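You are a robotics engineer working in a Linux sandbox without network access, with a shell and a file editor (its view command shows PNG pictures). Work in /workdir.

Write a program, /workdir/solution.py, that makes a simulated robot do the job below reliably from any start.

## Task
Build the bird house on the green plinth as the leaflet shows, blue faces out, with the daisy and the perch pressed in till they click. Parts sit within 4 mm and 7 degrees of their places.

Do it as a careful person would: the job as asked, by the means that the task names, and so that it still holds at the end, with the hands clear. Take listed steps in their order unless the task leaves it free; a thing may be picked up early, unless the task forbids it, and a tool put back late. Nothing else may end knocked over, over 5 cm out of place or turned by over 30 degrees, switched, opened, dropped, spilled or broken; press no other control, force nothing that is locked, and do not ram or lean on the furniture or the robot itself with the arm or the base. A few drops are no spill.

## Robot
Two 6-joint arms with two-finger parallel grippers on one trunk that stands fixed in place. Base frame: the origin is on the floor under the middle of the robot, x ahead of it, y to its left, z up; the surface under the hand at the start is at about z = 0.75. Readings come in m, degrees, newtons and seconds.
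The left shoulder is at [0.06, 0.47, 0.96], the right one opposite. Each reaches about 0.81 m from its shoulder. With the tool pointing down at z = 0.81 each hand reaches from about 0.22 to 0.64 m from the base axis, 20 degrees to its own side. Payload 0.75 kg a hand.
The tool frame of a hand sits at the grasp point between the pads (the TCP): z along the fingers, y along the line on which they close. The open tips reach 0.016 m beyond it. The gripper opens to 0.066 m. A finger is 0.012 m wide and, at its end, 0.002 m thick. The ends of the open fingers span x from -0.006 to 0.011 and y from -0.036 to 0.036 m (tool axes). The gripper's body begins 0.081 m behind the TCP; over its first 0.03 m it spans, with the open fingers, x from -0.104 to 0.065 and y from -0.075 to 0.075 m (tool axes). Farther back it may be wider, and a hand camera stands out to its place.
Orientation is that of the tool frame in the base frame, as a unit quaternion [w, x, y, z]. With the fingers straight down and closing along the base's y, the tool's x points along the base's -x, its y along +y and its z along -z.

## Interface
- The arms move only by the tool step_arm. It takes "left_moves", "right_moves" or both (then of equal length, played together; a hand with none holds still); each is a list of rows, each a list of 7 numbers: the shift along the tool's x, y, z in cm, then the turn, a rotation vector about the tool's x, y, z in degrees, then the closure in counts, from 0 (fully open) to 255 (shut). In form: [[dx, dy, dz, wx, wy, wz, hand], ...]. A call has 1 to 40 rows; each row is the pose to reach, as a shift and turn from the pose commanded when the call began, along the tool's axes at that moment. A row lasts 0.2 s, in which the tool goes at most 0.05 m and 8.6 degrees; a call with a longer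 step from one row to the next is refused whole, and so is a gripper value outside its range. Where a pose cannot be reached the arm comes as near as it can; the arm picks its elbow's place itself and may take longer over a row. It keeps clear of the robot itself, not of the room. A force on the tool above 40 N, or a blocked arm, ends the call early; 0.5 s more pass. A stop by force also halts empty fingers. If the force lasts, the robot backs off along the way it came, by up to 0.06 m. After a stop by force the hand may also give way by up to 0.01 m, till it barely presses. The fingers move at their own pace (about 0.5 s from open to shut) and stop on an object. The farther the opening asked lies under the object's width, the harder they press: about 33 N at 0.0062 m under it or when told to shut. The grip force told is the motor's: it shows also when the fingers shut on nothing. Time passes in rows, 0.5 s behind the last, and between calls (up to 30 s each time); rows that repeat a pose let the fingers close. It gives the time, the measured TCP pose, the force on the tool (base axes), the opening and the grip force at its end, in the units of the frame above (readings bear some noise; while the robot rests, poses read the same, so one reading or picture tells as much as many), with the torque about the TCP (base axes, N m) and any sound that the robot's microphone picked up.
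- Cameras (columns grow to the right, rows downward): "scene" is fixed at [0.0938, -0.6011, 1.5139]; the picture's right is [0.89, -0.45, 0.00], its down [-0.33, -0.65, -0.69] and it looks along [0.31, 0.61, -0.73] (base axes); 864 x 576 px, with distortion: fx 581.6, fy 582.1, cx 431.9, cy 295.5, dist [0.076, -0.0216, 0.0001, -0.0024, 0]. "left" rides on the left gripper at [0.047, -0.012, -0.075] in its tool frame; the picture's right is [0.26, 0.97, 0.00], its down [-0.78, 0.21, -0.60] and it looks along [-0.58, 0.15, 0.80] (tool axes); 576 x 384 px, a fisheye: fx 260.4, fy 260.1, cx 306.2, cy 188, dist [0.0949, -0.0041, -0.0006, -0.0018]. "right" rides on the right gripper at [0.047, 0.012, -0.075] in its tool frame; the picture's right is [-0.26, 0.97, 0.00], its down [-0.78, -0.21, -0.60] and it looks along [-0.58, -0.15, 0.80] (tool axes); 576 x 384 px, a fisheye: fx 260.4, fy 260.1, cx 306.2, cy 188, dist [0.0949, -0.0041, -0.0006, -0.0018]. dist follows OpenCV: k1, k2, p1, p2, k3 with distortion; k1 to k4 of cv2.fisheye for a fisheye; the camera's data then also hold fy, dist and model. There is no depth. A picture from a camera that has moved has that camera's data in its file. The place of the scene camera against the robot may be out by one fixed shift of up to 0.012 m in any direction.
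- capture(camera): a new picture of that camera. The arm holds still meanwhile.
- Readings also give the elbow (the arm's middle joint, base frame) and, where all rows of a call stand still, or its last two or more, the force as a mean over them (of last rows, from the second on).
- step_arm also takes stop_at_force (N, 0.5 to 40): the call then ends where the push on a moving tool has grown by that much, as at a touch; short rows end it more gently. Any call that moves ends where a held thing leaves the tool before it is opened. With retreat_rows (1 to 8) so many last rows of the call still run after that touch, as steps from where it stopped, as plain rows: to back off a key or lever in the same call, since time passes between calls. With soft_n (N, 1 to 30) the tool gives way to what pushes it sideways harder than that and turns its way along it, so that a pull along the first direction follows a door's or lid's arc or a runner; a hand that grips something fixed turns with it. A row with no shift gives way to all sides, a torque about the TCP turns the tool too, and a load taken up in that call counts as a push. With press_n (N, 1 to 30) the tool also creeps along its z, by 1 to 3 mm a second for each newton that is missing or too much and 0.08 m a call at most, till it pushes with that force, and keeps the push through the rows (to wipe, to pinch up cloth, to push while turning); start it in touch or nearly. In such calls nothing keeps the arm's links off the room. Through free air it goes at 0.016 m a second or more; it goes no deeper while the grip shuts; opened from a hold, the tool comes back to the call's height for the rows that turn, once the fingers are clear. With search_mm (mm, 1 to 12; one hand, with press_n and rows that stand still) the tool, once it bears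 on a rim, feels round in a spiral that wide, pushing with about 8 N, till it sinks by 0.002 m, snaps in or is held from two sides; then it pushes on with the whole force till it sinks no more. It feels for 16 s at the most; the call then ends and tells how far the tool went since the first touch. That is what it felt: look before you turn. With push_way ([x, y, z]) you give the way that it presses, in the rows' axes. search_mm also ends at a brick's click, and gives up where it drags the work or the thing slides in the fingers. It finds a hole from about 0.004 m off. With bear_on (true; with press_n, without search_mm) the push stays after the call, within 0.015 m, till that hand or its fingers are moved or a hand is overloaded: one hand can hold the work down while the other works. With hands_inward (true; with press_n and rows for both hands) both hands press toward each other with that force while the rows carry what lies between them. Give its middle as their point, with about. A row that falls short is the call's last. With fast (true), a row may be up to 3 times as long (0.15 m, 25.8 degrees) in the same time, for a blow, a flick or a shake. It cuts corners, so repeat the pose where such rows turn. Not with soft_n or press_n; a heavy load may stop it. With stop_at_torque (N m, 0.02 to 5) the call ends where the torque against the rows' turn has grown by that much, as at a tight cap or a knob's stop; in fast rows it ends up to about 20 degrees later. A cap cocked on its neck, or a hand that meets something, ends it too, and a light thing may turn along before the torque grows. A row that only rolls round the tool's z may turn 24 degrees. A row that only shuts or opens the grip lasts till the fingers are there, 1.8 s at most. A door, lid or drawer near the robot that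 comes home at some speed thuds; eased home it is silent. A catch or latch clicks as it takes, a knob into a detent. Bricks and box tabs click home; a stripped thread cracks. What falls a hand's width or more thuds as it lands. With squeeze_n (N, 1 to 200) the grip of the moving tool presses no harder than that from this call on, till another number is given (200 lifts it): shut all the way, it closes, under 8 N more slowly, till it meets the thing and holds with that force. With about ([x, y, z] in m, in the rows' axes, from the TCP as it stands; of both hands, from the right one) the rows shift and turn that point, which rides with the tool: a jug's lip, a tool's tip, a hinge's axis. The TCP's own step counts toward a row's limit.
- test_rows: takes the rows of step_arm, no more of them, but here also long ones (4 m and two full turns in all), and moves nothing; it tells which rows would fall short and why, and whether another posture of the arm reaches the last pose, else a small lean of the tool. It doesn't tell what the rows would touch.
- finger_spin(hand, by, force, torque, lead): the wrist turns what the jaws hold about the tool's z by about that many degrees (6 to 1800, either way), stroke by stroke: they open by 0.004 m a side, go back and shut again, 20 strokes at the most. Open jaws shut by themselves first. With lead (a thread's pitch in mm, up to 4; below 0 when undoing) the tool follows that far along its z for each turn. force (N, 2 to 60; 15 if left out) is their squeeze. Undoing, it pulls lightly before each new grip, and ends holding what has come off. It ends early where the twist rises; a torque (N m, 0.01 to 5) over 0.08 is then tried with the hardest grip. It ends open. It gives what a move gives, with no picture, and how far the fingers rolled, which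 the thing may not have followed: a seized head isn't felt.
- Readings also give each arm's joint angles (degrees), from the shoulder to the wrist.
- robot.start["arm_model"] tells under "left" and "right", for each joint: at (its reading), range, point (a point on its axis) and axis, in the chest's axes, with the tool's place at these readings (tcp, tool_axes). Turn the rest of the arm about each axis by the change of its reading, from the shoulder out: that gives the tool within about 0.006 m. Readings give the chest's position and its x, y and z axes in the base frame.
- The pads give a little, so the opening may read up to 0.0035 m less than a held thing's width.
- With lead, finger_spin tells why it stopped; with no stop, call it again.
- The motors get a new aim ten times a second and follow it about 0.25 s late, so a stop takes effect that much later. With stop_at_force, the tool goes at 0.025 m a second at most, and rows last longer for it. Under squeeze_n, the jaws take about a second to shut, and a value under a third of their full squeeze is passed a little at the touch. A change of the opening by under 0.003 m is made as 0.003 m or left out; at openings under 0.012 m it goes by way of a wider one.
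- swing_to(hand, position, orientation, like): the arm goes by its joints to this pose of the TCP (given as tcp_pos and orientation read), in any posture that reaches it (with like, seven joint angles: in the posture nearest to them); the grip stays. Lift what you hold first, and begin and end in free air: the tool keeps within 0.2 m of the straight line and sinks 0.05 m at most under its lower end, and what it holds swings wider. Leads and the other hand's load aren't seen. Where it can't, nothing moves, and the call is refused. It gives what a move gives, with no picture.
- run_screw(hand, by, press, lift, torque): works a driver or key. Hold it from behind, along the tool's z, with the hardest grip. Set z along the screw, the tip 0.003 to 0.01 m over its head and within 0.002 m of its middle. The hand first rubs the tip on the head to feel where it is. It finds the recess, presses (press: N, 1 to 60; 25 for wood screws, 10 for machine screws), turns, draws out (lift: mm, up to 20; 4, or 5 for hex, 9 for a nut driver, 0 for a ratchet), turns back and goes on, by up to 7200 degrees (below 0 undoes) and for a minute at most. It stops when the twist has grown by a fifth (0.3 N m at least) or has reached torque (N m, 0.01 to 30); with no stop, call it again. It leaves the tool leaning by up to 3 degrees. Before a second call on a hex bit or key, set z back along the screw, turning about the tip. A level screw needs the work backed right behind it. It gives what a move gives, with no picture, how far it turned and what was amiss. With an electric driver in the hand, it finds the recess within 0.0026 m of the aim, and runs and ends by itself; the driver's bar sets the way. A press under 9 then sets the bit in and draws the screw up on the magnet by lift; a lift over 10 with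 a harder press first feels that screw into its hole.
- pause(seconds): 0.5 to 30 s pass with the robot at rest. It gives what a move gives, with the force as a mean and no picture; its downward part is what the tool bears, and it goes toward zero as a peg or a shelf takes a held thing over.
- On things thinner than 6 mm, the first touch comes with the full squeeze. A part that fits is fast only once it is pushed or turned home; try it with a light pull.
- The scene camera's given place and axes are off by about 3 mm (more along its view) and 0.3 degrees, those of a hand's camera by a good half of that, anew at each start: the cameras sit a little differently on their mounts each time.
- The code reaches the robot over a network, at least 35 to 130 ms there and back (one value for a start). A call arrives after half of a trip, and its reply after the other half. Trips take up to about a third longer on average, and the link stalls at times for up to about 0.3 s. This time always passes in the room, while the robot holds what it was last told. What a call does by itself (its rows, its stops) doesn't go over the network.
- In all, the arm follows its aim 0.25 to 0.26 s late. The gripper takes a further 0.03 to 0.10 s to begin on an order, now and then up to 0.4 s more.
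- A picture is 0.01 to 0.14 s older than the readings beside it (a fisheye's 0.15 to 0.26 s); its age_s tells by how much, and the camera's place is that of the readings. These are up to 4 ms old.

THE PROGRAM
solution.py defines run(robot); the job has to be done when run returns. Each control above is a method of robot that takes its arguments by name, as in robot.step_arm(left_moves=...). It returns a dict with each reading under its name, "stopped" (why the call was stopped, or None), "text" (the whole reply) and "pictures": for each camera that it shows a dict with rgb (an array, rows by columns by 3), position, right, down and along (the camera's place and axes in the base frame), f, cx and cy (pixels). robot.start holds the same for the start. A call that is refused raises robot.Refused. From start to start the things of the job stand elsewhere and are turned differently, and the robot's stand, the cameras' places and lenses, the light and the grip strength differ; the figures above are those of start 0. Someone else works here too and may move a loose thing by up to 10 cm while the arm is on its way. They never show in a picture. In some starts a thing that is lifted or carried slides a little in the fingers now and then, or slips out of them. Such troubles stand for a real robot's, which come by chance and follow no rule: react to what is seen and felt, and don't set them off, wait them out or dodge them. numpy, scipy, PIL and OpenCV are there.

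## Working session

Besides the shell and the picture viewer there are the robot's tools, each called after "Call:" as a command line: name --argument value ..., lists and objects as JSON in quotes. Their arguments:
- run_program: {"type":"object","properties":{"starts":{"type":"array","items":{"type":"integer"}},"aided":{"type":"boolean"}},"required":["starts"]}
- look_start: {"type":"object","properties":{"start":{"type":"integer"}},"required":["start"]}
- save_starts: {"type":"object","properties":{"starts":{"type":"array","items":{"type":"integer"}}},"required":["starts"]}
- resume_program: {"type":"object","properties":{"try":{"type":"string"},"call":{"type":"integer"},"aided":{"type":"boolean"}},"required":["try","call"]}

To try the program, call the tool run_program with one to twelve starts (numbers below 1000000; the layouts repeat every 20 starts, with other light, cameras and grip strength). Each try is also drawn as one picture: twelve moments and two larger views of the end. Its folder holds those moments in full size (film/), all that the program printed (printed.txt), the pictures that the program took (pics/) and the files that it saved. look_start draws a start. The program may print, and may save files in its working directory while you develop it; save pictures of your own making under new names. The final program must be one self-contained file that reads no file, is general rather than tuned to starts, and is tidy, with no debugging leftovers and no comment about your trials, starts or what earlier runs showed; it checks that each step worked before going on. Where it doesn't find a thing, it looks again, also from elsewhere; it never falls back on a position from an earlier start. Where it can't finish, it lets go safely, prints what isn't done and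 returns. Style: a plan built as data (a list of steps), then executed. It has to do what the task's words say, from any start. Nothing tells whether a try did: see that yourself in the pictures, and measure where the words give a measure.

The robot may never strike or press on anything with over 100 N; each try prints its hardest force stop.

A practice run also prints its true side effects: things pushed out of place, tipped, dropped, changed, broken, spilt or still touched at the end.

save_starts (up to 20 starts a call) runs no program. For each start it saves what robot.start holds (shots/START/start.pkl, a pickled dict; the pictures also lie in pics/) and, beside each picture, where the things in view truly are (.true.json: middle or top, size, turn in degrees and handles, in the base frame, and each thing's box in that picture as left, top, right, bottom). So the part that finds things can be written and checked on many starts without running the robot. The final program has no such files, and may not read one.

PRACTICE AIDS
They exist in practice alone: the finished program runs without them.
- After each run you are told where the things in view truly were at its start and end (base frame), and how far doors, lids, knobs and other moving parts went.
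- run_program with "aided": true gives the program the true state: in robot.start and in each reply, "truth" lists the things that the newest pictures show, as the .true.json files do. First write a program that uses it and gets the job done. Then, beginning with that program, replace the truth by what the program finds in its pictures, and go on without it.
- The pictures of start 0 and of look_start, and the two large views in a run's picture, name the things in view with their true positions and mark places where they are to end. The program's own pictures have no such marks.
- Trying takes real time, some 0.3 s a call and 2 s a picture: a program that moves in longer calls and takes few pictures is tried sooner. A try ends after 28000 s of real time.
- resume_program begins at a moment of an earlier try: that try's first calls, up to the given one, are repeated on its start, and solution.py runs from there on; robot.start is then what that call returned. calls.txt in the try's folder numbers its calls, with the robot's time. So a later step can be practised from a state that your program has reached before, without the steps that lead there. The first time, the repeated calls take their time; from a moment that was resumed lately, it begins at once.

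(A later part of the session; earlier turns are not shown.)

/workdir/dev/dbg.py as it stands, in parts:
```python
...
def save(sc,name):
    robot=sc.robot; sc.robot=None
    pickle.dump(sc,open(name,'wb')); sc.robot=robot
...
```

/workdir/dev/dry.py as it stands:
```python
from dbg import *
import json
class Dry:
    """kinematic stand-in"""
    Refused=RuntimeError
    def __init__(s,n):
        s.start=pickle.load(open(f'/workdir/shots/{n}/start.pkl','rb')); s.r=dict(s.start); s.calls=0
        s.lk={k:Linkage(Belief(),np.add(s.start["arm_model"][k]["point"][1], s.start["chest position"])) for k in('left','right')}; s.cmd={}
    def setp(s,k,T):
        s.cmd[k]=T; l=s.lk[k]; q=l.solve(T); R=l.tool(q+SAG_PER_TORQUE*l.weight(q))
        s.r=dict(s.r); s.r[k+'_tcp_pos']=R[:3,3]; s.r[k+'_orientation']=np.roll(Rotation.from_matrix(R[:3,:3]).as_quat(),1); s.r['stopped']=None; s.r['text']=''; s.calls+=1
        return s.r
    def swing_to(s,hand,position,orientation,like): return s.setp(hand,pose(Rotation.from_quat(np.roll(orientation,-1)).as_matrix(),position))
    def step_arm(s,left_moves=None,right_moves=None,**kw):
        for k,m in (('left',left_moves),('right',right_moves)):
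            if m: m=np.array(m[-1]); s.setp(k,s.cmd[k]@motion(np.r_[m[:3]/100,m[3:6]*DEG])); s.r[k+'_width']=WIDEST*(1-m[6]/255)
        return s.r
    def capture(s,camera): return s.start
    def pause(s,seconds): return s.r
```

```bash
cd /workdir && cat src/40_belief.py src/65_planning.py src/70_scene.py
```

```text
# -------------------------------------------------------------------------------------- estimation

def spread(shifts, turns):
    """Six standard deviations, from millimetres and degrees."""
    return np.r_[np.broadcast_to(shifts, 3) * MM, np.broadcast_to(turns, 3) * DEG]


class Belief:
    """A Kalman filter over the errors of all members. Each member keeps its own mean."""

    def __init__(self):
        self.covariance = np.zeros((0, 0))
        self.members = []

    def enlist(self, member, deviations):
        start = len(self.covariance)
        self.covariance = np.pad(self.covariance, (0, len(deviations)))
        self.covariance[start:, start:] = np.diag(np.square(deviations))
        self.members.append(member)
        return slice(start, len(self.covariance))

    def relation(self, eye, thing):
        """A thing's pose as seen from another, that pose's Jacobian and its covariance."""
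        T = thing.pose()
        rows = adjoint(inverse(T)) @ (thing.jacobian() - eye.jacobian())
        return inverse(eye.pose()) @ T, rows, rows @ self.covariance @ rows.T

    def update(self, eye, thing, measured, information, gradient=np.zeros(6)):
        total = np.zeros(len(self.covariance))
        for _ in range(5):
            expected, rows, covariance = self.relation(eye, thing)
            gain = self.covariance @ rows.T @ np.linalg.inv(np.eye(6) + information @ covariance)
            error = twist(inverse(measured) @ expected) - rows @ total
            step = gain @ (gradient - information @ error) - total
            total += step
            for member in self.members:
                member.correct(step[member.index])
            if np.abs(step).max() < 2e-3:
                break
        self.covariance -= gain @ information @ rows @ self.covariance
        self.covariance = (self.covariance + self.covariance.T) / 2


class Frame:
    """A pose that is estimated against its parent, or against the robot's base if it has none."""

    def __init__(self, belief, parent=None, local=SAME, deviations=np.zeros(6)):
        self.belief, self.parent, self.local = belief, parent, local
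        self.index = belief.enlist(self, deviations)

    def pose(self):
        return self.parent.pose() @ self.local if self.parent else self.local

    def jacobian(self):
        rows = self.parent.jacobian() if self.parent else np.zeros((6, len(self.belief.covariance)))
        rows[:, self.index] += adjoint(self.pose())
        return rows

    def correct(self, step):
        self.local = self.local @ motion(step)

    def fade(self, kept):
        self.belief.covariance[self.index] *= kept
        self.belief.covariance[:, self.index] *= kept

    def loosen(self, deviations, axes=None):
        """Allows for an unseen move, along and about the given axes or else its own."""
        into = np.eye(6) if axes is None else adjoint(inverse(self.pose()) @ axes)
        self.belief.covariance[self.index, self.index] += into * np.square(deviations) @ into.T

    def put(self, parent, T, deviations, axes=None):
        """Starts afresh at pose T in the base frame."""
        self.parent, self.local = parent, inverse(parent.pose()) @ T if parent else T
        self.fade(0)
        self.loosen(deviations, axes)
# ---------------------------------------------------------------------------------- clear passages

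FAR = 0.032
TABLE = Shape(500).block(rectangle(700, 0, 1000, 2400), -150, 0).done()
UNSEEN = Shape(500).block(rectangle(700, 0, 1000, 2400), 700, 940).block(rectangle(900, 0, 700, 2400), 700, 1050).done()
PEDESTAL = Shape(200).block(rectangle(-15, 0, 150, 150), -400, -20).done()
TRUNK = Shape(500).block(rectangle(0, 0, 390, 2000), 0, 855).done()


def clearance(movers, obstacles):
    """The least gap, up to FAR, between (shape, stack of poses) pairs and (shape, pose) pairs."""
    count = max(len(poses) for _, poses in movers)
    gaps = np.full(count, FAR)
    for (shape, poses), (obstacle, T) in product(movers, obstacles):
        relative = np.broadcast_to(inverse(T) @ poses, (count, 4, 4))
        coarse = max(0, shape.spacing - 6) * 0.4 * MM
        rough = obstacle.distance(carry(relative, shape.middle[None]))[:, 0] - shape.radius - coarse
        near = np.nonzero((rough < gaps) & (gaps > -2 * MM))[0]
        for part in np.array_split(near, len(near) // 200 + 1):
            points = carry(relative[part], shape.skin)
            close = length(points - obstacle.middle) < obstacle.radius + FAR
            distances = np.full(close.shape, FAR + coarse)
            distances[close] = obstacle.distance(points[close])
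            gaps[part] = np.minimum(gaps[part], distances.min(1, initial=np.inf) - coarse)
    return gaps


def strain(joints):
    """How awkward postures are; infinite outside the working range."""
    room = np.nan_to_num(np.minimum(joints - LOWEST, HIGHEST - joints), nan=-1)
    cost = np.exp(-np.abs(room) / (12 * DEG)).sum(-1) + 0.3 * np.nan_to_num(joints[..., 3]) ** 2
    return np.where((room > 0).all(-1), cost, np.inf)


class Passage:
    """The room that one arm has among obstacles. A load is a (shape, pose in the hand) pair."""

    def __init__(self, arm, obstacles, opening, load=None):
        self.linkage, self.obstacles, self.opening, self.load = arm.linkage, obstacles, opening, load

    def gaps(self, joints):
        gaps = np.full(len(joints), -np.inf)
        able = np.isfinite(joints).all(1)
        if able.any():
            *hand, wrist, lower, upper = self.linkage.pieces(joints[able], (self.opening * np.ones(len(joints)))[able])
            if self.load:
                hand.append((self.load[0], hand[0][1] @ self.load[1]))
            gaps[able] = np.min([clearance([*hand, wrist, lower], [*self.obstacles, (TRUNK, SAME)]),
                                 clearance(hand, [lower]) + 0.012,
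                                 clearance(hand, [upper, (PEDESTAL, shift(self.linkage.shoulder))]) - 0.002], axis=0)
        return gaps

    def steps(self, start, end, way=0.035, angle=7.5 * DEG):
        """Joint angles from start to end, without start, so that the tool's steps stay short."""
        poses = self.linkage.tool(np.linspace(start, end, 9))
        ways, angles = apart(poses[:-1], poses[1:])
        return np.linspace(start, end, int(8 * max(ways.max() / way, angles.max() / angle)) + 2)[1:]

    def route(self, start, end, dice, margin=0.018):
        """A clear way in joint space, straight or by way of one or two other postures."""
        ends = self.gaps(np.array([start, end]))

        def clear(*corners):
            joints = np.concatenate([self.steps(a, b, 0.015, 4 * DEG) for a, b in zip(corners, corners[1:])])
            near = [gap - 2 * MM + 0.03 * length(joints - q) for gap, q in zip(ends, (start, end))]
            return (self.gaps(joints) > np.minimum(margin, np.minimum(*near))).all()

        def detours(q, scatter):
            lifted = self.linkage.solve(shift(np.outer([0.05, 0.1, 0.16], Z)) @ self.linkage.tool(q))
            joints = np.r_[lifted, q + dice.normal(size=(60, 6)) * scatter * DEG]
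            joints = joints[np.isfinite(strain(joints))]
            return joints[self.gaps(joints) > margin]

        def corners():
            yield start, end
            for scatter in (15, 30, 50):
                middles = np.r_[detours((start + end) / 2, scatter), detours(start, scatter), detours(end, scatter)]
                middles = middles[np.argsort(length(middles - start) + length(middles - end))]
                from_start, to_end = [], []
                for q in middles[:40]:
                    leaves, arrives = clear(start, q), clear(q, end)
                    if leaves and arrives:
                        yield start, q, end
                    from_start += [q] * int(leaves)
                    to_end += [q] * int(arrives)
                yield from ((start, a, b, end) for a, b in product(from_start[:6], to_end[:6]))

        for way in corners():
            if clear(*way):
                return np.concatenate([self.steps(a, b) for a, b in zip(way, way[1:])])
        return None
# --------------------------------------------------------------------------------------- the scene

PARKED = np.array([0, -32, 128, 0, 70, 0]) * DEG
ROUGH = ("leaflet", "lamp")
SIGHT = unit(np.array([0, -0.33, 1]))


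class Thing(Frame):
    def __init__(self, belief, kind):
        super().__init__(belief)
        self.kind, self.shape = kind, SHAPES[kind]
        self.known = False

    def put(self, parent, T, deviations, axes=None):
        super().put(parent, T, deviations, axes)
        self.known = True

    def middle(self):
        return carry(self.pose(), self.shape.middle[None])[0]


class Photo:
    """A view that is kept for later, with the posture that it was taken in."""

    def __init__(self, scene, arm, view):
        self.arm, self.view, self.read = arm, view, arm.linkage.read
        self.matches = {}
        eye = inverse(arm.camera.pose())
        self.hands = [(shape, eye @ T, grown) for shape, T, grown in scene.hands_in_sight(arm, arm.hand.pose())]

    def shows(self, thing):
        return bool(self.matches.get(thing) and self.matches[thing].good)

    def sight(self, screens):
        linkage = self.arm.linkage
        eye = inverse(linkage.tool(self.read + linkage.excess(self.read)) @ self.arm.camera.local)
        return self.view, eye, [(shape, eye @ T, grown) for shape, T, grown in screens] + self.hands


class Scene:
    """The arms and the things on the table, as far as the pictures have shown them."""

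    def __init__(self, robot):
        self.robot, self.belief = robot, Belief()
        self.arms = [Arm(self, name) for name in ("left", "right")]
        self.table = Frame(self.belief, None, shift(TABLE_HEIGHT * Z), spread([0, 0, 2], 0))
        self.things = []
        self.unseen = [(UNSEEN, SAME)]
        self.dice = np.random.default_rng(0)
        self.clicks = 0

    def call(self, control, **arguments):
        reply = getattr(self.robot, control)(**arguments)
        self.clicks += "click" in reply["text"]
        for arm in self.arms:
            arm.note(reply)

    def add(self, kind):
        self.things.append(Thing(self.belief, kind))
        return self.things[-1]

    def all(self, kind):
        return [thing for thing in self.things if thing.kind == kind]

    def other(self, arm):
        return self.arms[arm is self.arms[0]]

    def fixtures(self, *left_out):
        """What stands on the table, and the table itself."""
        return [(thing.shape, thing.pose()) for thing in self.things if thing.known and thing not in left_out
                and not any(thing is arm.load for arm in self.arms)] + [(TABLE, self.table.pose())] + self.unseen

    def passage(self, arm, *left_out):
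        other = self.other(arm)
        carried = [(other.load.shape, other.load.pose())] if other.load not in (None, *left_out) else []
        return Passage(arm, self.fixtures(*left_out) + other.pieces() + carried, arm.opening,
                       arm.load and (arm.load.shape, arm.load.local))

    def go(self, arm, joints):
        way = self.passage(arm).route(arm.joints(), joints, self.dice)
        if way is None:
            raise Trouble(f"the {arm.name} arm has no clear way")
        arm.follow(way)

    def park(self, arm):
        if length(arm.joints() - PARKED) > 5 * DEG:
            self.go(arm, PARKED)

    def in_sight(self, *left_out):
        """The known things as screens: (shape, pose, by how much it is grown)."""
        return [(thing.shape, thing.pose(), -0.3 * MM) for thing in self.things if thing.known and thing not in left_out]

    def hands_in_sight(self, arm, hand):
        fingers = [(shape, T, 0.7 * MM) for shape, T in arm.linkage.hand_pieces(hand, arm.opening)[1:]]
        return fingers + [(shape, T, 1.5 * MM) for shape, T in self.other(arm).pieces()]

    def screens(self, arm, thing, hand=None):
        """Everything that may hide a thing from an arm's camera, now or from another pose of the hand."""
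        hand = arm.hand.pose() if hand is None else hand
        screens = self.in_sight(thing, arm.load) + self.hands_in_sight(arm, hand)
        if arm.load not in (None, thing):
            screens.append((arm.load.shape, hand @ arm.load.local, -0.3 * MM))
        eye = inverse(hand @ arm.camera.local)
        return [(shape, eye @ T, grown) for shape, T, grown in screens]

    def face(self, arm, point, distance, things=(), before=(), places=None, reserved=(), steep=1.5):
        """Brings a camera to where it sees things or places about a point well, in a direction unlike those before.

        The arm stays out of reserved room, which is given as (shape, pose) pairs.
        """
        count, dice = 4000, self.dice
        toward = unit(dice.normal(size=(count, 3)) * [1, 1, 0.6] - 1.2 * Z)
        across = unit(np.cross(toward, dice.normal(size=(count, 3))))
        eyes = pose(np.stack([across, np.cross(toward, across), toward], -1),
                    point - toward * distance * dice.uniform(0.9, 1.25, (count, 1)))
        sights = unit(SIGHT + dice.normal(size=(count, 3)) * [0.15, 0.05, 0])
        joints = arm.linkage.solve(eyes @ turn(np.cross(sights, Z)) @ inverse(arm.camera.local))
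        cost = strain(joints) + 0.25 * length(joints - arm.joints()) + steep * toward[:, 2]
        cost += sum(3 * np.exp((toward @ direction - 1) / 0.08) for direction in before)
        best = np.argsort(cost)[:min(300, np.isfinite(cost).sum())]
        best = best[self.passage(arm).gaps(joints[best]) > 0.025]
        best = best[Passage(arm, reserved, arm.opening).gaps(joints[best]) > 0.02][:30]
        for i, thing in product(best, things):
            hand = arm.linkage.tool(joints[i])
            M = inverse(hand @ arm.camera.local) @ thing.pose()
            seen = arm.lens.outline(thing.shape, M, self.screens(arm, thing, hand), gap=8)[0]
            cost[i] -= 1.5 * np.log(3 + np.exp(-length(carry(thing.pose(), seen) - point) / 0.1).sum())
        for i in () if places is None else best:
            hand = arm.linkage.tool(joints[i])
            seen = arm.lens.visible(carry(inverse(hand @ arm.camera.local), places), self.screens(arm, None, hand))
            cost[i] -= 5 * seen.mean()
        for i in best[np.argsort(cost[best])][:3]:
            way = self.passage(arm).route(arm.joints(), joints[i], dice)
            if way is not None:
                arm.follow(way)
                return toward[i]
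        if distance < 0.4:
            return self.face(arm, point, 1.3 * distance, things, before, places, reserved, steep)
        raise Trouble(f"the {arm.name} camera finds no place to look from")

    def observe(self, arm, things=None):
        """Takes a picture, and tracks the given things in it, or else all that have exact shapes."""
        self.call("pause", seconds=1)
        photo = Photo(self, arm, View(self.robot.capture(camera=arm.name)["pictures"][arm.name], arm.cast))
        things = [thing for thing in self.things if thing.kind not in ROUGH] if things is None else things
        photo.matches = {thing: self.track(photo.view, arm, thing) for thing in things if thing.known}
        return photo

    def track(self, view, arm, thing):
        """Fits a thing near where it is expected; the filter learns from a good fit."""
        expected, _, covariance = self.belief.relation(arm.camera, thing)
        screens = self.screens(arm, thing)
        gap = 2 if thing.shape.round else 4
        points = view.outline(thing.shape, expected, screens, 2 * gap)[0]
        if len(points) < 8:
            return None
        covariance = covariance + np.diag(spread(0.02, 0.01) ** 2)
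        guesses = expected @ motion(self.dice.multivariate_normal(np.zeros(6), covariance, 1500))
        pixels = view.project(carry(guesses[:40], points))
        blur = np.percentile(length(pixels.std(0)), 80)
        starts = [expected] + ([*shortlist(thing.shape, guesses, [(view, SAME, screens)], 4, 0.003 + 0.04 * thing.shape.size)] if blur > 2.5 else [])
        reaches = (5, 3.5, 2.5, 2) if blur > 1.2 else (3, 2)
        match = max((view.fit(thing.shape, M, expected, covariance, screens, reaches, gap) for M in starts),
                    key=lambda m: m.score)
        if match.good:
            self.belief.update(arm.camera, thing, match.pose, match.information, match.gradient)
        return match
```

```bash
cd /workdir && cat src/76_grips.py src/78_handling.py
```

```text
# ------------------------------------------------------------------------------------ choosing grips

STANDOFF = 0.045
SLACK = 0.014
HAND_OVER = 3.0
TIP = np.array([4, 0, 11]) * MM
HALVES = QUARTERS[::2]


def pinches(width, closing, approach, points, leans, cost=0.0, pad=PAD):
    """Hand poses in a part's frame, each with its width and cost, that put the pads on points (mm)."""
    found = []
    for point, lean, y in product(points, leans, (closing, -closing)):
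        z = turn(closing, lean * DEG)[:3, :3] @ approach
        found.append((pose(np.c_[np.cross(y, z), y, z], np.array(point) * MM) @ shift(-pad), width * MM, cost))
    return found


class Grips:
    """The ways to hold one kind of part. Those in one row of poses are alike by the part's symmetry."""

    def __init__(self, kind, symmetries, found):
        poses, widths, costs = map(np.array, zip(*found))
        part = [(SHAPES[kind], SAME)]
        fingers = [(finger, poses @ shift(np.outer(side * openings(widths) / 2, Y))) for finger, side in zip(FINGERS, (1, -1))]
        clear = (clearance(fingers, part) > 2 * MM) & (clearance([(draw_palm(s), poses) for s in (1, -1)], part) > 6 * MM)
        self.symmetries, self.poses = symmetries, symmetries @ poses[clear, None]
        self.widths, self.costs = (np.repeat(v[clear, None], len(symmetries), 1) for v in (widths, costs))


def openings(widths):
    return np.minimum(widths + SLACK, WIDEST)


def panel_grips(top, sides):
    found = pinches(6, Y, -Z, top, range(-75, 76, 15))
    for side in (1, -1):
        found += pinches(6, Y, -side * X, [(side * x, 0, z) for x, z in sides], range(-40, 41, 20), 0.5)
    return found


GABLE_GRIPS = panel_grips([(0, 0, 132), (22, 0, 112), (-22, 0, 112)], [(28, 40), (28, 70)])
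GRIPS = {kind: Grips(kind, *rest) for kind, rest in {
    "post": (SAME[None], [grip for axis in (X, Y) for z, cost in ((50, 0), (75, 0.1), (100, 0.6))
                          for grip in pinches(22, axis, -Z, [(0, 0, z)], range(-105, 106, 15), cost)]),
    "wall": (SAME[None], panel_grips([(0, 0, 80), (18, 0, 82), (-18, 0, 82)], [(28, 35), (28, 60)])),
    "plain gable": (SAME[None], GABLE_GRIPS),
    "drilled gable": (SAME[None], GABLE_GRIPS),
    "fence": (HALVES, pinches(6, Y, -Z, [(8, 0, 42), (-8, 0, 42), (22, 0, 42), (-22, 0, 42)], range(-90, 91, 15))
              + pinches(60, X, -Z, [(0, 0, 42)], range(-75, 76, 15), 1.5)),
    "daisy": (turn(Z, np.arange(8) * 45 * DEG), pinches(52, X, -Z, [(0, 0, 14.5)], range(-60, 61, 10), 0, TIP)[::2]),
    "perch": (turn(Z, np.arange(18) * 20 * DEG), pinches(11.2, X, -Z, [(0, 0, 17), (0, 0, 26)], range(-120, -39, 10), 0, TIP)
              + pinches(16, X, -Z, [(0, 0, 42)], range(-120, 1, 15), 1.5, TIP)),
    "roof": (HALVES, [grip for y, cost in ((0, 0), (18, 0.6), (36, 2))
                      for grip in pinches(14, X, -Z, [(0, y, 92)], range(-75, 76, 15), cost, TIP)]),
}.items()}


def rising(T, *heights):
    """A part's poses as it moves along its own z."""
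    return T @ shift(np.outer(heights, Z))


def lifting(part):
    return shift(np.outer([0.002, 0.03], Z)) @ part.pose()


def holding_costs(scene, arm, part, grips, widths, track, margin=1.5 * MM):
    """What it costs to take or leave a part at the first pose of a track, and to move it along the track."""
    flat, opened = grips.reshape(-1, 4, 4), openings(widths).ravel()
    coming = [track[0] @ flat @ shift(-way * Z) for way in (STANDOFF, STANDOFF / 2)]
    joints = arm.linkage.solve(np.array([*coming, *(T @ flat for T in track)]))
    steps = np.nan_to_num(np.abs(np.diff(joints, axis=0)), nan=np.pi).max((0, 2))
    costs = np.where(steps < 50 * DEG, strain(joints).max(0) + 2 * steps, np.inf)
    gaps, fixtures = np.full(len(flat), FAR), scene.fixtures(part)
    for stage in np.roll(joints, -2, 0):
        able = np.nonzero(np.isfinite(costs) & (gaps > margin))[0]
        gaps[able] = np.minimum(gaps[able], Passage(arm, fixtures, opened[able]).gaps(stage[able]))
    return np.where(gaps > margin, costs + 4 * np.exp(-gaps.clip(0) / 0.004), np.inf).reshape(widths.shape)


def elbow_room(giver, given, taker, grips, widths):
    """The gaps between a hand at one grip of a part and the other hand at each of many, also as either backs away."""
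    grip, width = given
    held = [giver.linkage.hand_pieces(grip @ shift(-way * Z), openings(width)) for way in (0, 0.02)]
    gaps = np.full(len(grips), FAR)
    for way, pieces in ((0, held[0]), (0.02, held[0]), (STANDOFF, held[0]), (0, held[1])):
        able = np.nonzero(gaps > 5 * MM)[0]
        hands = taker.linkage.hand_pieces(grips[able] @ shift(-way * Z), openings(widths[able]))
        gaps[able] = np.minimum(gaps[able], clearance(hands, pieces))
    return gaps


def meeting(scene, part, arms, holds):
    """The cost and pose of a part in the air where two arms can have it by their (grip, width)."""
    dice, count = scene.dice, 6000
    places = dice.uniform([0.32, -0.15, 0.9], [0.48, 0.15, 1.15], (count, 3))
    poses = pose(Rotation.random(count, dice).as_matrix(), places) @ shift(-part.shape.middle)
    joints = np.array([[arm.linkage.solve(poses @ grip @ shift(-way * Z)) for way in (0, STANDOFF)]
                       for arm, (grip, _) in zip(arms, holds)])
    steps = np.nan_to_num(np.abs(joints[:, 0] - joints[:, 1]), nan=np.pi).max((0, 2))
    costs = strain(joints).max(1).sum(0) + np.where(steps < 30 * DEG, 2 * steps, np.inf)
    costs += 4 * (places[:, 2] - 1) + 8 * part.shape.size * (1 - poses[:, 2, 2])
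    best, fixtures = np.argsort(costs)[:min(40, np.isfinite(costs).sum())], scene.fixtures(part)
    for arm, (grip, width), stages in zip(arms, holds, joints):
        for stage in stages:
            best = best[Passage(arm, fixtures, openings(width), (part.shape, inverse(grip))).gaps(stage[best]) > 0.022]
    return (costs[best[0]], poses[best[0]]) if len(best) else (np.inf, None)


@dataclass
class Way:
    """How a part gets to its seat: one arm holds it so, and may have to pass it to the other."""
    cost: float
    part: Thing = None
    arm: Arm = None
    hold: tuple = None
    next_hold: tuple = None
    meeting: np.ndarray = None
    symmetry: np.ndarray = None


def passing(scene, offer, needs):
    """The best way to go on from an offer by a hand-over. Needs are the other arm's costs for each row of grips."""
    grips, taker = GRIPS[offer.part.kind], scene.other(offer.arm)
    rows = np.nonzero(np.isfinite(needs))[0]
    poses, widths = grips.poses[rows].reshape(-1, 4, 4), grips.widths[rows].ravel()
    gaps = elbow_room(offer.arm, offer.hold, taker, poses, widths)
    costs = np.repeat(needs[rows], len(grips.symmetries)) + np.where(gaps > 5 * MM, 6 * np.exp(-gaps / 0.008), np.inf)
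    best = Way(np.inf)
    for i in np.argsort(costs)[:min(8, np.isfinite(costs).sum())]:
        if offer.cost + costs[i] + HAND_OVER < best.cost - 1:
            cost, T = meeting(scene, offer.part, (offer.arm, taker), (offer.hold, (poses[i], widths[i])))
            way = replace(offer, cost=offer.cost + costs[i] + HAND_OVER + cost / 2, next_hold=(poses[i], widths[i]), meeting=T)
            best = min(best, way, key=lambda w: w.cost)
    return best


def seating_costs(scene, arm, part, track):
    grips = GRIPS[part.kind]
    return (holding_costs(scene, arm, part, grips.poses, grips.widths, track) + grips.costs).min(1)


def way_from_hand(scene, arm, track):
    """The best way for a held part to get to the seat where a track begins."""
    part, symmetries = arm.load, GRIPS[arm.load.kind].symmetries
    hold = inverse(part.local), arm.opening + PAD_GIVE
    costs = holding_costs(scene, arm, part, symmetries @ hold[0], np.full(len(symmetries), hold[1]), track, 0)
    direct = Way(costs.min(), part, arm, hold, symmetry=symmetries[costs.argmin()])
    if direct.cost < 2 * HAND_OVER:
        return direct
    passed = passing(scene, Way(0, part, arm, hold), seating_costs(scene, scene.other(arm), part, track))
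    return min(direct, passed, key=lambda way: way.cost)


def way_from_table(scene, parts, track):
    """The best way for one of several like parts to get to the seat where a track begins."""
    grips, best, offers = GRIPS[parts[0].kind], Way(np.inf), []
    needs = {arm: seating_costs(scene, arm, parts[0], track) for arm in scene.arms}
    for part, arm in product(parts, scene.arms):
        costs = holding_costs(scene, arm, part, grips.poses, grips.widths, lifting(part))
        for index in zip(*np.nonzero(np.isfinite(costs))):
            offer = Way(costs[index], part, arm, (grips.poses[index], grips.widths[index]))
            best = min(best, replace(offer, cost=offer.cost + needs[arm][index[0]]), key=lambda w: w.cost)
            offers.append(replace(offer, cost=offer.cost + grips.costs[index] / 2))
    for offer in sorted(offers, key=lambda w: w.cost + needs[scene.other(w.arm)].min())[:60]:
        if offer.cost + needs[scene.other(offer.arm)].min() + HAND_OVER < best.cost - 1:
            best = min(best, passing(scene, offer, needs[scene.other(offer.arm)]), key=lambda w: w.cost)
    return best
# ----------------------------------------------------------------------------------- handling parts

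def sight_of(scene, arm, part):
    """Takes a picture that has to show a part about where it is thought to be."""
    photo = scene.observe(arm)
    if not photo.shows(part):
        part.loosen(spread(4, 4))
        photo.matches[part] = scene.track(photo.view, arm, part)
    if not photo.shows(part):
        raise Trouble(f"the {part.kind} is not where it was")


def pinch(scene, arm, part, hold):
    """Closes in on a part, correcting by sight, and shuts the fingers on it."""
    grip, width = hold
    if Passage(arm, scene.fixtures(), np.linspace(0, WIDEST, 6)).gaps(np.tile(arm.joints(), (6, 1))).min() < 0.01:
        scene.park(arm)
    arm.set_opening(openings(width))
    scene.go(arm, arm.linkage.solve(part.pose() @ grip @ shift(-STANDOFF * Z)))
    for way, within in ((0.022, 2 * MM), (0, 1.2 * MM)):
        sight_of(scene, arm, part)
        arm.move(part.pose() @ grip @ shift(-way * Z), 0.01, within)
    arm.set_opening(0)
    if abs(arm.opening + PAD_GIVE - width) > 2.5 * MM:
        raise Trouble(f"the fingers missed the {part.kind}")


def load(arm, part):
    """Notes that a part now goes with a hand, midway between the pads."""
    part.put(arm.hand, part.pose(), spread(1.5, 2), arm.hand.pose())
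    arm.load = part


def let_go(arm, width):
    """Takes the strain out of the arm, opens the fingers and backs away."""
    arm.ease()
    arm.set_opening(openings(width))
    arm.load = None
    arm.move(arm.hand.pose() @ shift(-STANDOFF * Z), 0.01)


def pick_up(scene, way):
    arm, part = way.arm, way.part
    scene.park(scene.other(arm))
    pinch(scene, arm, part, way.hold)
    load(arm, part)
    arm.move(shift(0.03 * Z) @ arm.hand.pose(), 0.008)
    sight_of(scene, arm, part)


def hand_over(scene, way):
    giver, taker, part = way.arm, scene.other(way.arm), way.part
    scene.go(giver, giver.linkage.solve(way.meeting @ inverse(part.local)))
    pinch(scene, taker, part, way.next_hold)
    load(taker, part)
    let_go(giver, way.hold[1])
    sight_of(scene, taker, part)
    scene.park(giver)
```

```bash
cd /workdir && cat src/50_linkage.py && cat runs/032_start0/out.txt | cut -c1-220 && cat runs/032_start0/printed.txt | head -30; ls runs/032_start0 runs/032_start0/film
```

```text
# ------------------------------------------------------------------------------ the arms' geometry

UPPER_ARM, FOREARM, HAND = np.array([0.05955, 0, 0.3]), 0.3, 0.1997
JOINT_AXES = np.array([Z, Y, Y, Z, Y, Z])
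JOINT_PLACES = np.array([0 * Z, 0 * Z, UPPER_ARM, FOREARM * Z, 0 * Z, HAND * Z])
# The working range keeps off the joints' stops, the stretched elbow and the straight wrist.
LOWEST = np.array([-100, -80, 32, -150, 14, -166]) * DEG
HIGHEST = np.array([100, 62, 165, 150, 119, 166]) * DEG
WIDEST = 0.066


def draw_finger(side):
    """A finger in the tool's frame, with its pad in the plane y = 0."""
    blade = [(16, 0, 8, 0, 2), (6, -5, 11, 0.8, 6.5), (-42, -23, 21, 6, 26), (-56, -24, 21, 7.5, 26)]
    root = [(-37, 0, 22, 5.5, 24), (-46, -24, 29, 6.5, 26), (-56, -24, 27, 7.5, 26), (-74, -20, 21, 7.5, 26)]
    finger = Shape(5)
    for sections in (blade, root):
        finger.solid(np.array([(x, side * y, z) for z, *xy in sections for x, y in product(xy[:2], xy[2:])]))
    return finger.done()


def draw_palm(side):
    palm = Shape(12).block(rectangle(0, 0, 42, 152), -100, -73).block(rectangle(-12, 0, 52, 44), -138, -86)
    return palm.block(rectangle(-70, 0, 68, 44), -143, -104).block(rectangle(44, 15 * side, 44, 24), -95, -71).done()


FINGERS = draw_finger(1), draw_finger(-1)
WRIST = Shape(18).block(rectangle(0, 0, 58, 58), -22, 66).done()
LOWER_LINK = Shape(22).block(rectangle(0, 0, 60, 64), -30, 300).done()
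UPPER_LINK = Shape(30).block(rectangle(15, 0, 100, 80), -100, 330).done()


class Linkage:
    """An arm's kinematics, and how its joints truly stand for what they read."""

    def __init__(self, belief, shoulder):
        self.belief, self.shoulder = belief, np.array(shoulder)
        self.palm = draw_palm(-np.sign(shoulder[1]))
        self.read = np.zeros(6)
        self.errors = np.zeros(12)
        self.index = belief.enlist(self, np.r_[np.full(6, 2.0), 0, 0.1, 0.1, 0.3, 0.3, 0] * DEG)

    def links(self, joints):
        """The frame after each joint; the last is the tool's."""
        T, frames = shift(self.shoulder), []
        for i, (axis, place) in enumerate(zip(JOINT_AXES, JOINT_PLACES)):
            T = T @ shift(place) @ turn(axis, joints[..., i])
            frames.append(T)
        return frames

    def tool(self, joints):
        return self.links(joints)[-1]

    def solve(self, T):
        """The joint angles for tool poses, NaN where the wrist is out of reach."""
        x, y, z = np.moveaxis(T[..., :3, 3] - HAND * T[..., :3, 2] - self.shoulder, -1, 0)
        upper, kink = length(UPPER_ARM), np.arctan2(UPPER_ARM[0], UPPER_ARM[2])
        cosine = (x * x + y * y + z * z - upper ** 2 - FOREARM ** 2) / (2 * upper * FOREARM)
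        bend = np.arccos(np.clip(cosine, -1, 1))
        waist = np.arctan2(y, x)
        lift = np.arctan2(np.hypot(x, y), z) - np.arctan2(FOREARM * np.sin(bend), upper + FOREARM * np.cos(bend))
        W = turn(Y, -lift - bend) @ turn(Z, -waist) @ T
        joints = np.stack([waist, lift - kink, bend + kink, np.arctan2(W[..., 1, 2], W[..., 0, 2]),
                           np.arccos(W[..., 2, 2].clip(-1, 1)), np.arctan2(W[..., 2, 1], -W[..., 2, 0])], -1)
        return np.where((np.abs(cosine) < 1)[..., None], joints, np.nan)

    def screws(self, joints):
        """The twist about the base frame's origin that each joint gives, in columns."""
        return np.array([adjoint(T)[:, 3:] @ axis for T, axis in zip(self.links(joints), JOINT_AXES)]).T

    def weight(self, joints):
        """The torque that the arm's weight puts on each joint."""
        frames, torques = self.links(joints), np.zeros(np.shape(joints))
        for link, place, newtons in ((1, UPPER_ARM / 2, 8), (2, FOREARM * Z / 2, 8), (5, -0.11 * Z, 9)):
            centre = carry(frames[link], place[None])[..., 0, :]
            for i, T in enumerate(frames[:link + 1]):
                torques[..., i] += (np.cross(centre - T[..., :3, 3], -newtons * Z) * (T[..., :3, :3] @ JOINT_AXES[i])).sum(-1)
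        return torques

    def excess(self, joints):
        """How far the joints stand beyond their readings: each has an offset, and bends under weight."""
        return self.errors[:6] + self.errors[6:] * self.weight(joints)

    def note(self, T):
        self.read = self.solve(T)
        self.effects = np.c_[np.eye(6), np.diag(self.weight(self.read))]

    def joints(self):
        return self.read + self.effects @ self.errors

    def pose(self):
        return self.tool(self.joints())

    def jacobian(self):
        rows = np.zeros((6, len(self.belief.covariance)))
        rows[:, self.index] = self.screws(self.joints()) @ self.effects
        return rows

    def correct(self, step):
        self.errors = self.errors + step

    def hand_pieces(self, T, opening):
        return [(self.palm, T)] + [(finger, T @ shift(np.multiply.outer(side * opening / 2, Y)))
                                   for finger, side in zip(FINGERS, (1, -1))]

    def pieces(self, joints, opening):
        """The arm's shapes with their poses."""
        frames = self.links(joints)
        return self.hand_pieces(frames[5], opening) + [
            (WRIST, frames[4]), (LOWER_LINK, frames[2]), (UPPER_LINK, frames[1])]
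3 [0.8 1.7 -1.2][0.3 -0.5 0.5] [-0.5 -0.5  1.9] [ -0.3 -27.5   0.8]
6 [1.  1.4 -2.8][0.3 -0.8 0.6] [-0.3  1.2  5.1] [ -0.1 -27.2   0.6]
9 [0.8 1.2 -3.4][0.1 -0.7 0.6] [-7.6 -0.   5.7] [  0.4 -25.1  -0.4]
12 [0.7 1. -4.1][0.1 -0.7 0.6] [-3.8  0.4  9.1] [  1.2 -26.1   0. ]
15 [0.8 0.7 -6. ][0.1 -0.6 0.6] [-6.2  0.1 12.5] [  0.2 -25.9  -0.9]
[658] >>> heard: snap
18 [4.8 -0.7 -17. ][-0.5 -1.6 0.7] [-6.6 -0.1 11.4] [  2.6 -21.9  -3.1]
[660] l pic plinth:247/0.11!0.8 roof:23/1.00 leftbo:130/0.81 post:45/0.12!0.4 post:75/0.07!0.6 drille:107/0.15!0.7 rightb:64/0.70 perch:90/0.84
18 [5.4 -0.8 -17.4][-0.4 -1.6 0.5]
12 [6.  -0.7 -17.3][-0.4 -1.6 0.5]
6 [6.2 -0.5 -16.5][-0.3 -1.7 0.5]
0 [4.6  0.1 -12.6][-0.2 -1.4 0.7]
[667] r pic plinth:277/0.34!0.6 roof:22/1.00 post:91/0.60!0.3 wall:38/0.54 rightb:51/0.94
[669] l pic plinth:326/0.91 roof:26/1.00 leftbo:136/0.79 post:29/0.58 post:54/0.98 drille:81/0.35!0.8 rightb:70/0.56 perch:104/0.90
[669]   seen [0.1 -0.2 -3. ][-0.2 -5.5 0.8] slip [-0.1  0.1  0. ][ 0.1 -0.1  0.1] plinth [-1.2  9.6 -4.2]
[671] l pic plinth:327/0.94 roof:26/1.00 leftbo:135/0.80 post:29/0.63 post:54/0.98 drille:79/0.30!0.9 rightb:70/0.53 perch:104/0.84
runs/032_start0:
calls.txt
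film
film.png
log.pkl
out.txt
own2.png
own3.png
pics
printed.txt
solution.py
state671.pkl

runs/032_start0/film:
00_1088s.png
01_1088s.png
02_1088s.png
03_1146s.png
04_1146s.png
05_1146s.png
06_1146s.png
07_1146s.png
08_1146s.png
09_1205s.png
10_1205s.png
11_1205s.png
```

```bash
cd /workdir
cat tmp/p2.py dev/truth.py; cat src/20_shapes.py | sed -n 1,258p
```

```text
import sys,time; sys.path.insert(0,'dev')
from truth import *
GAB=at(0,-35,26)
SEATS=[('post',at(-50,65,6,-90),20),('post',at(50,65,6,180),20),('post',at(-50,-35,6,0),20),('post',at(50,-35,6,90),20),
('wall',at(-50,15,26,-90),95),('wall',at(50,15,26,90),95),('plain gable',at(0,65,26,180),95),('drilled gable',GAB,95),
('perch',GAB@at(0,2,25)@UPRIGHT,10),('daisy',GAB@at(0,2,70)@UPRIGHT,10),('fence',at(-56,-71,14),14),('fence',at(56,-71,14),14),('roof',at(0,15,107),40)]
def desc(part,h):
    g=h[0]; p=(g@np.r_[PAD,1])[:3]*1e3
    return f'{np.degrees(np.arccos(-g[2,2])):.0f}@{p[2]:.0f}'+('' if h[1]<.055 else 'E')
for arg in sys.argv[1:]:
    n=int(arg.split(':')[0]); sc=true_scene(n); pl=sc.all('plinth')[0]
    if ':' in arg:
        x,y,yaw=map(float,arg.split(':')[1].split(',')); pl.put(sc.table,P(x,y,.75,yaw),spread(.1,.1))
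    out=[]; t0=time.time()
    for k,T,trav in SEATS:
        parts=[t for t in sc.all(k) if t.parent is not pl]
        track=rising(pl.pose()@T,0,trav*MM/2,trav*MM+.012)
        w=way_from_table(sc,parts,track)
        if w.part is None: out.append(k[:4]+' NONE'); parts[0].put(pl,pl.pose()@T,spread(.1,.1)); continue
        out.append(f"{k[:4]} {w.cost:.1f} {w.arm.name[0]}{desc(w.part,w.hold)}"+(f'>{desc(w.part,w.next_hold)}' if w.next_hold else ''))
        w.part.put(pl,pl.pose()@T,spread(.1,.1))
    print(arg,(pl.middle()[:2]*1e3).round(),round(heading(pl.pose())/DEG),f'{time.time()-t0:.0f}s',' | '.join(out),flush=True)
from dbg import *
import json
from dry import Dry
def things_of(n):
    T={}
    for cam in ('scene','left','right'):
        for t in json.load(open(f'/workdir/shots/{n}/pics/000_{cam}.true.json'))['things']: T[(t['name'],tuple(t['centre']))]=t
    return list(T.values())
def true_scene(n):
    sc=Scene(Dry(n)); sc.unseen=[]; TT=things_of(n); s=spread(.3,.2)
    def get(name): return [t for t in TT if name in t['name']]
    def add(k,par,T): t=sc.add(k); t.put(par,T,s); return t
    def flat(t,z=.75): return P(*t['centre'][:2],z,t['yaw'])
    add('plinth',sc.table,flat(get('plinth')[0]))
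    w=sorted(get('side wall'),key=lambda t:t['centre'][0])[0]
    bl=add('left board',sc.table,flat(w)@inverse(at(*PANEL_RACK[0],0)))
    br=add('right board',sc.table,flat([t for t in get('parts board') if t['centre'][1]<0][0]))
    for xy,yaw in zip(POST_RACK,(0,90,0,-90)): add('post',bl,bl.pose()@at(*xy,13,yaw))
    for xy,k in zip(PANEL_RACK,PANELS): add(k,bl,bl.pose()@at(*xy,13))
    for xy in FENCE_RACK: add('fence',br,br.pose()@at(*xy,13))
    add('roof',sc.table,flat(get('roof')[0],.759))
    d=get('daisy')[0]; add('daisy',sc.table,flat(d,.759))
    p=get('perch')[0]
    add('perch',sc.table,P(*p['centre'],p['yaw']+180)@turn(X,p['tilt']*DEG)@shift([0,0,-.0245]))
    c=br.pose()[:3,3]
    lf=get('lealeaf') or [t for t in TT if 'leaflet' in t['name'] and 'yaw' in t and t['centre'][2]>.85]
    add('leaflet',sc.table,P(*(np.array(lf[0]['centre'][:2]) if lf else c[:2]+[.225,.045]),.75,-90)@shift([0,.004,0]))
    add('lamp',sc.table,P(c[0]+.157,c[1]-.28,.75,-90))
    for a in sc.arms:
        T=a.linkage.tool(a.holding(PARKED)); a.command=T; a.note(sc.robot.setp(a.name,T))
    return sc
# ------------------------------------------------------------------------------------------ shapes

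GREEN, BLUE, RED, YELLOW, WHITE, WOOD, BLACK = range(7)
SHARP, ROUNDED, STRIPE = range(3)
UPRIGHT = turn(X, 90 * DEG)


def rectangle(x, y, width, height):
    return np.array([[-1, -1], [1, -1], [1, 1], [-1, 1]]) * [width / 2, height / 2] + [x, y]


def arc(x, y, radius, degrees):
    angles = np.asarray(degrees) * DEG
    return np.c_[np.cos(angles), np.sin(angles)] * radius + [x, y]


def circle(x, y, radius, corners=20):
    return arc(x, y, radius, np.arange(corners) * 360 / corners)


def mirrored(half):
    """A whole outline from its right half, which is given from the bottom up."""
    return np.array(half + [(-x, y) for x, y in half[::-1] if x], float)


def level(outline, z):
    return np.c_[outline, np.full(len(outline), float(z))]


class Shape:
    """A rigid thing: edges and coloured spots to see it by, convex solids to keep clear of."""

    def __init__(self, spacing=8):
        self.spacing, self.round = spacing, False
        self.edges, self.spots, self.solids, self.skin = [], [], [], []

    def edge(self, frame, a, b, normal_1, normal_2, kind=SHARP):
        R = frame[:3, :3]
        self.edges.append((*carry(frame, np.array([a, b])), R @ normal_1, R @ normal_2, kind))

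    def spot(self, frame, points, normal, colour):
        self.spots += [(p, frame[:3, :3] @ normal, colour) for p in carry(frame, points)]

    def solid(self, corners):
        hull = ConvexHull(corners)
        self.solids.append(np.unique(hull.equations.round(5), axis=0) * [1, 1, 1, MM])
        for face in hull.points[hull.simplices]:
            n = int(length(face - np.roll(face, 1, 0)).max() / self.spacing * 2) + 1
            self.skin += [np.array([i, j, n - i - j]) @ face / n
                          for i in range(n + 1) for j in range(n + 1 - i)]
        self.skin = list(hull.points[hull.vertices]) + self.skin
        return self

    def block(self, outline, z0, z1, frame=SAME):
        return self.solid(carry(frame, np.r_[level(outline, z0), level(outline, z1)]))

    def prism(self, outline, z0, z1, colour, frame=SAME, top=None, pieces=None, sockets=(),
              holes=(), stripes=(), kind=SHARP):
        """An outline drawn out from z0 to z1. Pieces are convex outlines that fill it."""
        outline = np.array(outline, float)
        sides = np.roll(outline, -1, 0) - outline
        normals = unit(level(sides[:, ::-1] * [1, -1], 0))
        for i, (a, side) in enumerate(zip(outline, sides)):
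            self.edge(frame, [*a, z1], [*(a + side), z1], Z, normals[i])
            self.edge(frame, [*a, z0], [*(a + side), z0], -Z, normals[i])
            if np.cross(normals[i - 1], normals[i])[2] > 0:
                self.edge(frame, [*a, z0], [*a, z1], normals[i - 1], normals[i], kind)
            for u, z in product(self.stations(0, length(side)), self.stations(z0, z1)):
                self.spot(frame, level([a + unit(side) * u], z), normals[i], colour)
        for z, normal, paint, cuts in ((z1, Z, colour if top is None else top, [*sockets, *holes]),
                                       (z0, -Z, colour, holes)):
            for cut in cuts:
                for a, b in zip(cut, np.roll(cut, -1, 0)):
                    self.edge(frame, [*a, z], [*b, z], normal, normal)
            grid = product(*(self.stations(*span) for span in zip(outline.min(0), outline.max(0))))
            inner = [p for p in grid if cv2.pointPolygonTest(np.float32(outline), p, True) > 1.5
                     and all(cv2.pointPolygonTest(np.float32(c), p, True) < -2 for c in cuts)]
            self.spot(frame, level(np.reshape(inner, (-1, 2)), z), normal, paint)
        for a, b in stripes:
            self.edge(frame, [*a, z1], [*b, z1], Z, Z, STRIPE)
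        for piece in [outline] if pieces is None else pieces:
            self.block(piece, z0, z1, frame)
        return self

    def lathe(self, profile, colour, corners=16):
        """A profile of (radius, height) pairs, from the bottom up, turned about z."""
        profile, self.round = np.array(profile, float), True
        sides = np.diff(profile, axis=0)
        normals = unit(np.c_[sides[:, 1], 0 * sides[:, 1], -sides[:, 0]])
        points = np.insert(profile, 1, 0, axis=1)
        ahead, half = (turn(Z, k * np.pi / corners)[:3, :3] for k in (2, 1))
        for frame, k in product(turn(Z, np.arange(corners) * 2 * np.pi / corners), range(len(sides))):
            if sides[k, 1]:
                self.edge(frame, points[k], points[k + 1], half.T @ normals[k], half @ normals[k], ROUNDED)
                for u in self.stations(0, length(sides[k])):
                    self.spot(frame, points[k] + unit(points[[k + 1]] - points[k]) * u, normals[k], colour)
            if k and normals[k - 1] @ (points[k + 1] - points[k]) < 0:
                self.edge(frame, points[k], ahead @ points[k], half @ normals[k - 1], half @ normals[k], ROUNDED)
        return self

    def stations(self, start, end):
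        count = max(1, round((end - start) / self.spacing))
        return start + (np.arange(count) + 0.5) * (end - start) / count

    def done(self):
        """Turns the drawing into arrays in metres."""
        if self.edges:
            a, b, self.normal_1, self.normal_2, self.kind = map(np.array, zip(*self.edges))
            self.start, self.end = a * MM, b * MM
            spots, normals, colours = map(np.array, zip(*self.spots))
            bare = self.distance((spots + normals) * MM) > -0.5 * MM
            self.spots, self.spot_normals, self.colours = spots[bare] * MM, normals[bare], colours[bare]
            self.size = length(np.ptp(self.spots, axis=0)) / 2
        skin = np.array(self.skin)
        first = np.unique(np.round(skin / self.spacing), axis=0, return_index=True)[1]
        self.skin = skin[np.union1d(first, ConvexHull(skin).vertices)] * MM
        self.middle = (self.skin.min(0) + self.skin.max(0)) / 2
        self.radius = length(self.skin - self.middle).max()
        return self

    def joined(self, members):
        """This shape together with others, which are (shape, pose) pairs."""
        whole, members = copy(self), [(self, SAME), *members]
        for name in ("start", "end", "spots", "skin"):
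            setattr(whole, name, np.concatenate([carry(T, getattr(s, name)) for s, T in members]))
        for name in ("normal_1", "normal_2", "spot_normals"):
            setattr(whole, name, np.concatenate([getattr(s, name) @ T[:3, :3].T for s, T in members]))
        for name in ("kind", "colours"):
            setattr(whole, name, np.concatenate([getattr(s, name) for s, _ in members]))
        whole.solids = [planes @ inverse(T) for s, T in members for planes in s.solids]
        whole.radius = length(whole.skin - whole.middle).max()
        return whole

    def distance(self, points):
        """No more than the distance of points from the shape; below zero inside it."""
        return np.min([(points @ s[:, :3].T + s[:, 3]).max(-1) for s in self.solids], axis=0)

    def depth(self, origin, rays, grown=0.0):
        """At what multiple of each ray the shape is met first."""
        nearest = np.full(len(rays), np.inf)
        for planes in self.solids:
            height, slope = planes[:, :3] @ origin + planes[:, 3] - grown, rays @ planes[:, :3].T
            at = -height / np.where(slope == 0, 1e-12, slope)
            enter = np.where(slope < 0, at, 0).max(1)
            leave = np.where(slope < 0, np.inf, at).min(1)
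            nearest = np.where(np.maximum(enter, 0) < leave, np.minimum(nearest, enter), nearest)
        return nearest


SOCKETS = [(-50, 65), (50, 65), (-50, -35), (50, -35)]
SLOTS = [(-56, -71), (56, -71)]
POST_RACK = [(40, -40), (40, 40), (105, -40), (105, 40)]
PANEL_RACK = [(-80, -72), (-80, -24), (-80, 24), (-80, 72)]
FENCE_RACK = [(100, 5.5), (100, 58.5)]


def draw_post():
    outline = [(-11, -11), (11, -11), (11, -3.6), (6, -3.6), (6, 3.6), (11, 3.6), (11, 11),
               (3.6, 11), (3.6, 6), (-3.6, 6), (-3.6, 11), (-11, 11)]
    pieces = [rectangle(-2.5, -2.5, 17, 17), rectangle(0, -7.3, 22, 7.4),
              rectangle(-7.3, 0, 7.4, 22), rectangle(7.3, 7.3, 7.4, 7.4)]
    return Shape().prism(outline, 0, 115, WHITE, pieces=pieces)


def draw_wall():
    outline = mirrored([(40, 0), (43, 3), (43, 92), (40, 95)])
    stripes = [((x, 2), (x, 93)) for x in (-26, -8.7, 8.7, 26)]
    return Shape().prism(outline, -3, 3, WOOD, UPRIGHT, top=BLUE, stripes=stripes)


def draw_gable(holes, stripes):
    outline = mirrored([(43, 0), (43, 95), (61, 95), (0, 156)])
    pieces = [rectangle(0, 50, 86, 100), mirrored([(61, 95), (0, 156)])]
    return Shape().prism(outline, -3, 3, WOOD, UPRIGHT, top=BLUE, pieces=pieces, holes=holes,
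                         stripes=[((x, 2), (x, 150 - abs(x))) for x in stripes])


def draw_fence():
    outline = mirrored([(30, 0), (30, 52), (24, 58), (18, 52), (18, 45), (14, 45), (14, 52),
                        (8, 58), (2, 52), (2, 45)])
    picket = mirrored([(6, 0), (6, 52), (0, 58)])
    pieces = [rectangle(0, 22.5, 60, 45)] + [picket + [x, 0] for x in (-24, -8, 8, 24)]
    return Shape(6).prism(outline, -3, 3, WHITE, UPRIGHT, pieces=pieces,
                          holes=[rectangle(x, 31.5, 4, 15) for x in (-16, 0, 16)])


def draw_daisy():
    petals, bore = circle(0, 0, 19, 8), [circle(0, 0, 10.3)]
    outline = np.concatenate([arc(*petal, 8.1, 45 * i + np.linspace(-80, 80, 8)) for i, petal in enumerate(petals)])
    pieces = [petals] + [circle(*petal, 8, 8) for petal in petals]
    shape = Shape(5).prism(outline, 5, 17, YELLOW, pieces=pieces, holes=bore, kind=ROUNDED)
    return shape.prism(circle(0, 0, 13), 0, 5, YELLOW, holes=bore, kind=ROUNDED)


def draw_perch():
    profile = [(0, 0), (4, 0), (4, 5), (7.5, 5), (7.5, 8), (5.6, 9.5), (5.6, 36), (8, 40), (8, 45), (5, 49), (0, 49)]
    shape = Shape(5).lathe(profile, WHITE)
    for radius, z0, z1 in ((4, 0, 5), (7.5, 5, 8.5), (5.6, 8.5, 36)):
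        shape.block(circle(0, 0, radius, 8), z0, z1)
    return shape.solid(np.concatenate([level(circle(0, 0, r, 8), z) for r, z in profile[6:]]))


def draw_roof():
    slope = np.array([(74.5, 0.5), (78, 4), (0, 82), (0, 75)])
    shape = Shape(10).prism(mirrored([(0, 75), (74.5, 0.5), (78, 4), (0, 82)]), -74, 74, RED, UPRIGHT,
                            pieces=[slope, slope * [-1, 1]])
    return shape.prism(rectangle(0, 88, 14, 24), -76, 76, WHITE, UPRIGHT)


def draw_boards():
    left = Shape(20).prism(rectangle(0, 0, 300, 210), 0, 9, WOOD)
    left.prism(rectangle(-80, 0, 110, 176), 9, 31, WOOD).prism(rectangle(72.5, 0, 109, 124), 9, 27, WOOD)
    right = Shape(20).prism(rectangle(0, 0, 300, 210), 0, 9, WOOD).prism(rectangle(100, 31, 76, 86), 9, 23, WOOD)
    right.prism(rectangle(120, -66, 28, 28), 9, 21, WOOD, sockets=[circle(120, -66, 4.6, 12)])
    return left, right


def draw_plinth():
    sockets = [rectangle(*at, 22.3, 22.3) for at in SOCKETS] + [rectangle(*at, 60.4, 6.4) for at in SLOTS]
    return Shape(14).prism(rectangle(0, 0, 190, 170), 0, 26, GREEN, sockets=sockets)


def draw_leaflet():
    leaflet = Shape(30).prism(rectangle(0, 148.5, 420, 297), -3, 0, WHITE, shift(-96 * Y) @ turn(X, 63 * DEG))
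    return leaflet.solid(np.array([(x, y, z) for x in (-210, 210) for y, z in ((-104, 0), (96, 0), (38, 258))]))


def draw_lamp():
    """The lamp is known by its display and its two keys."""
    def rounded(width, depth, radius):
        corners = rectangle(0, 0, width - 2 * radius, depth - 2 * radius)
        return np.concatenate([arc(*at, radius, 90 * i + np.array([180, 210, 240, 270])) for i, at in enumerate(corners)])

    marks = [rectangle(0, -8, 30, 16), circle(-15, -43, 9.3, 12), circle(15, -43, 9.3, 12)]
    lamp = Shape(30).solid(np.r_[level(rounded(224, 196, 45), 0), level(rounded(216, 192, 45), 70),
                                 level(rounded(184, 170, 35), 99)])
    for mark in marks:
        for a, b in zip(mark, np.roll(mark, -1, 0)):
            lamp.edge(SAME, [*a, 99], [*b, 99], Z, Z)
        lamp.spot(SAME, level(0.3 * mark.mean(0) + 0.7 * mark, 99), Z, BLACK)
    lamp.spot(SAME, level(circle(0, -30, 45, 24), 99), Z, WHITE)
    return lamp


SHAPES = {name: shape.done() for name, shape in {
    "plinth": draw_plinth(),
    "post": draw_post(),
    "wall": draw_wall(),
    "plain gable": draw_gable([], (-26, -8.7, 8.7, 26)),
    "drilled gable": draw_gable([circle(0, 70, 13.7), circle(0, 25, 4.4, 12)], (-26, 26)),
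    "fence": draw_fence(),
    "daisy": draw_daisy(),
    "perch": draw_perch(),
    "roof": draw_roof(),
    "leaflet": draw_leaflet(),
    "lamp": draw_lamp(),
    **dict(zip(("left board", "right board"), draw_boards())),
}.items()}
```

```bash
cd /workdir && ls runs/009*/ && python3 -c "
from PIL import Image
import glob
im=Image.open(glob.glob('runs/009*/film.png')[0]); print(im.size)
w,h=im.size
im.crop((0,int(h*0.58),w,h)).save('tmp/v.png')"
```

```text
calls.txt
film
film.png
log.pkl
pics
printed.txt
solution.py
stiff.pkl
(1280, 1000)
```

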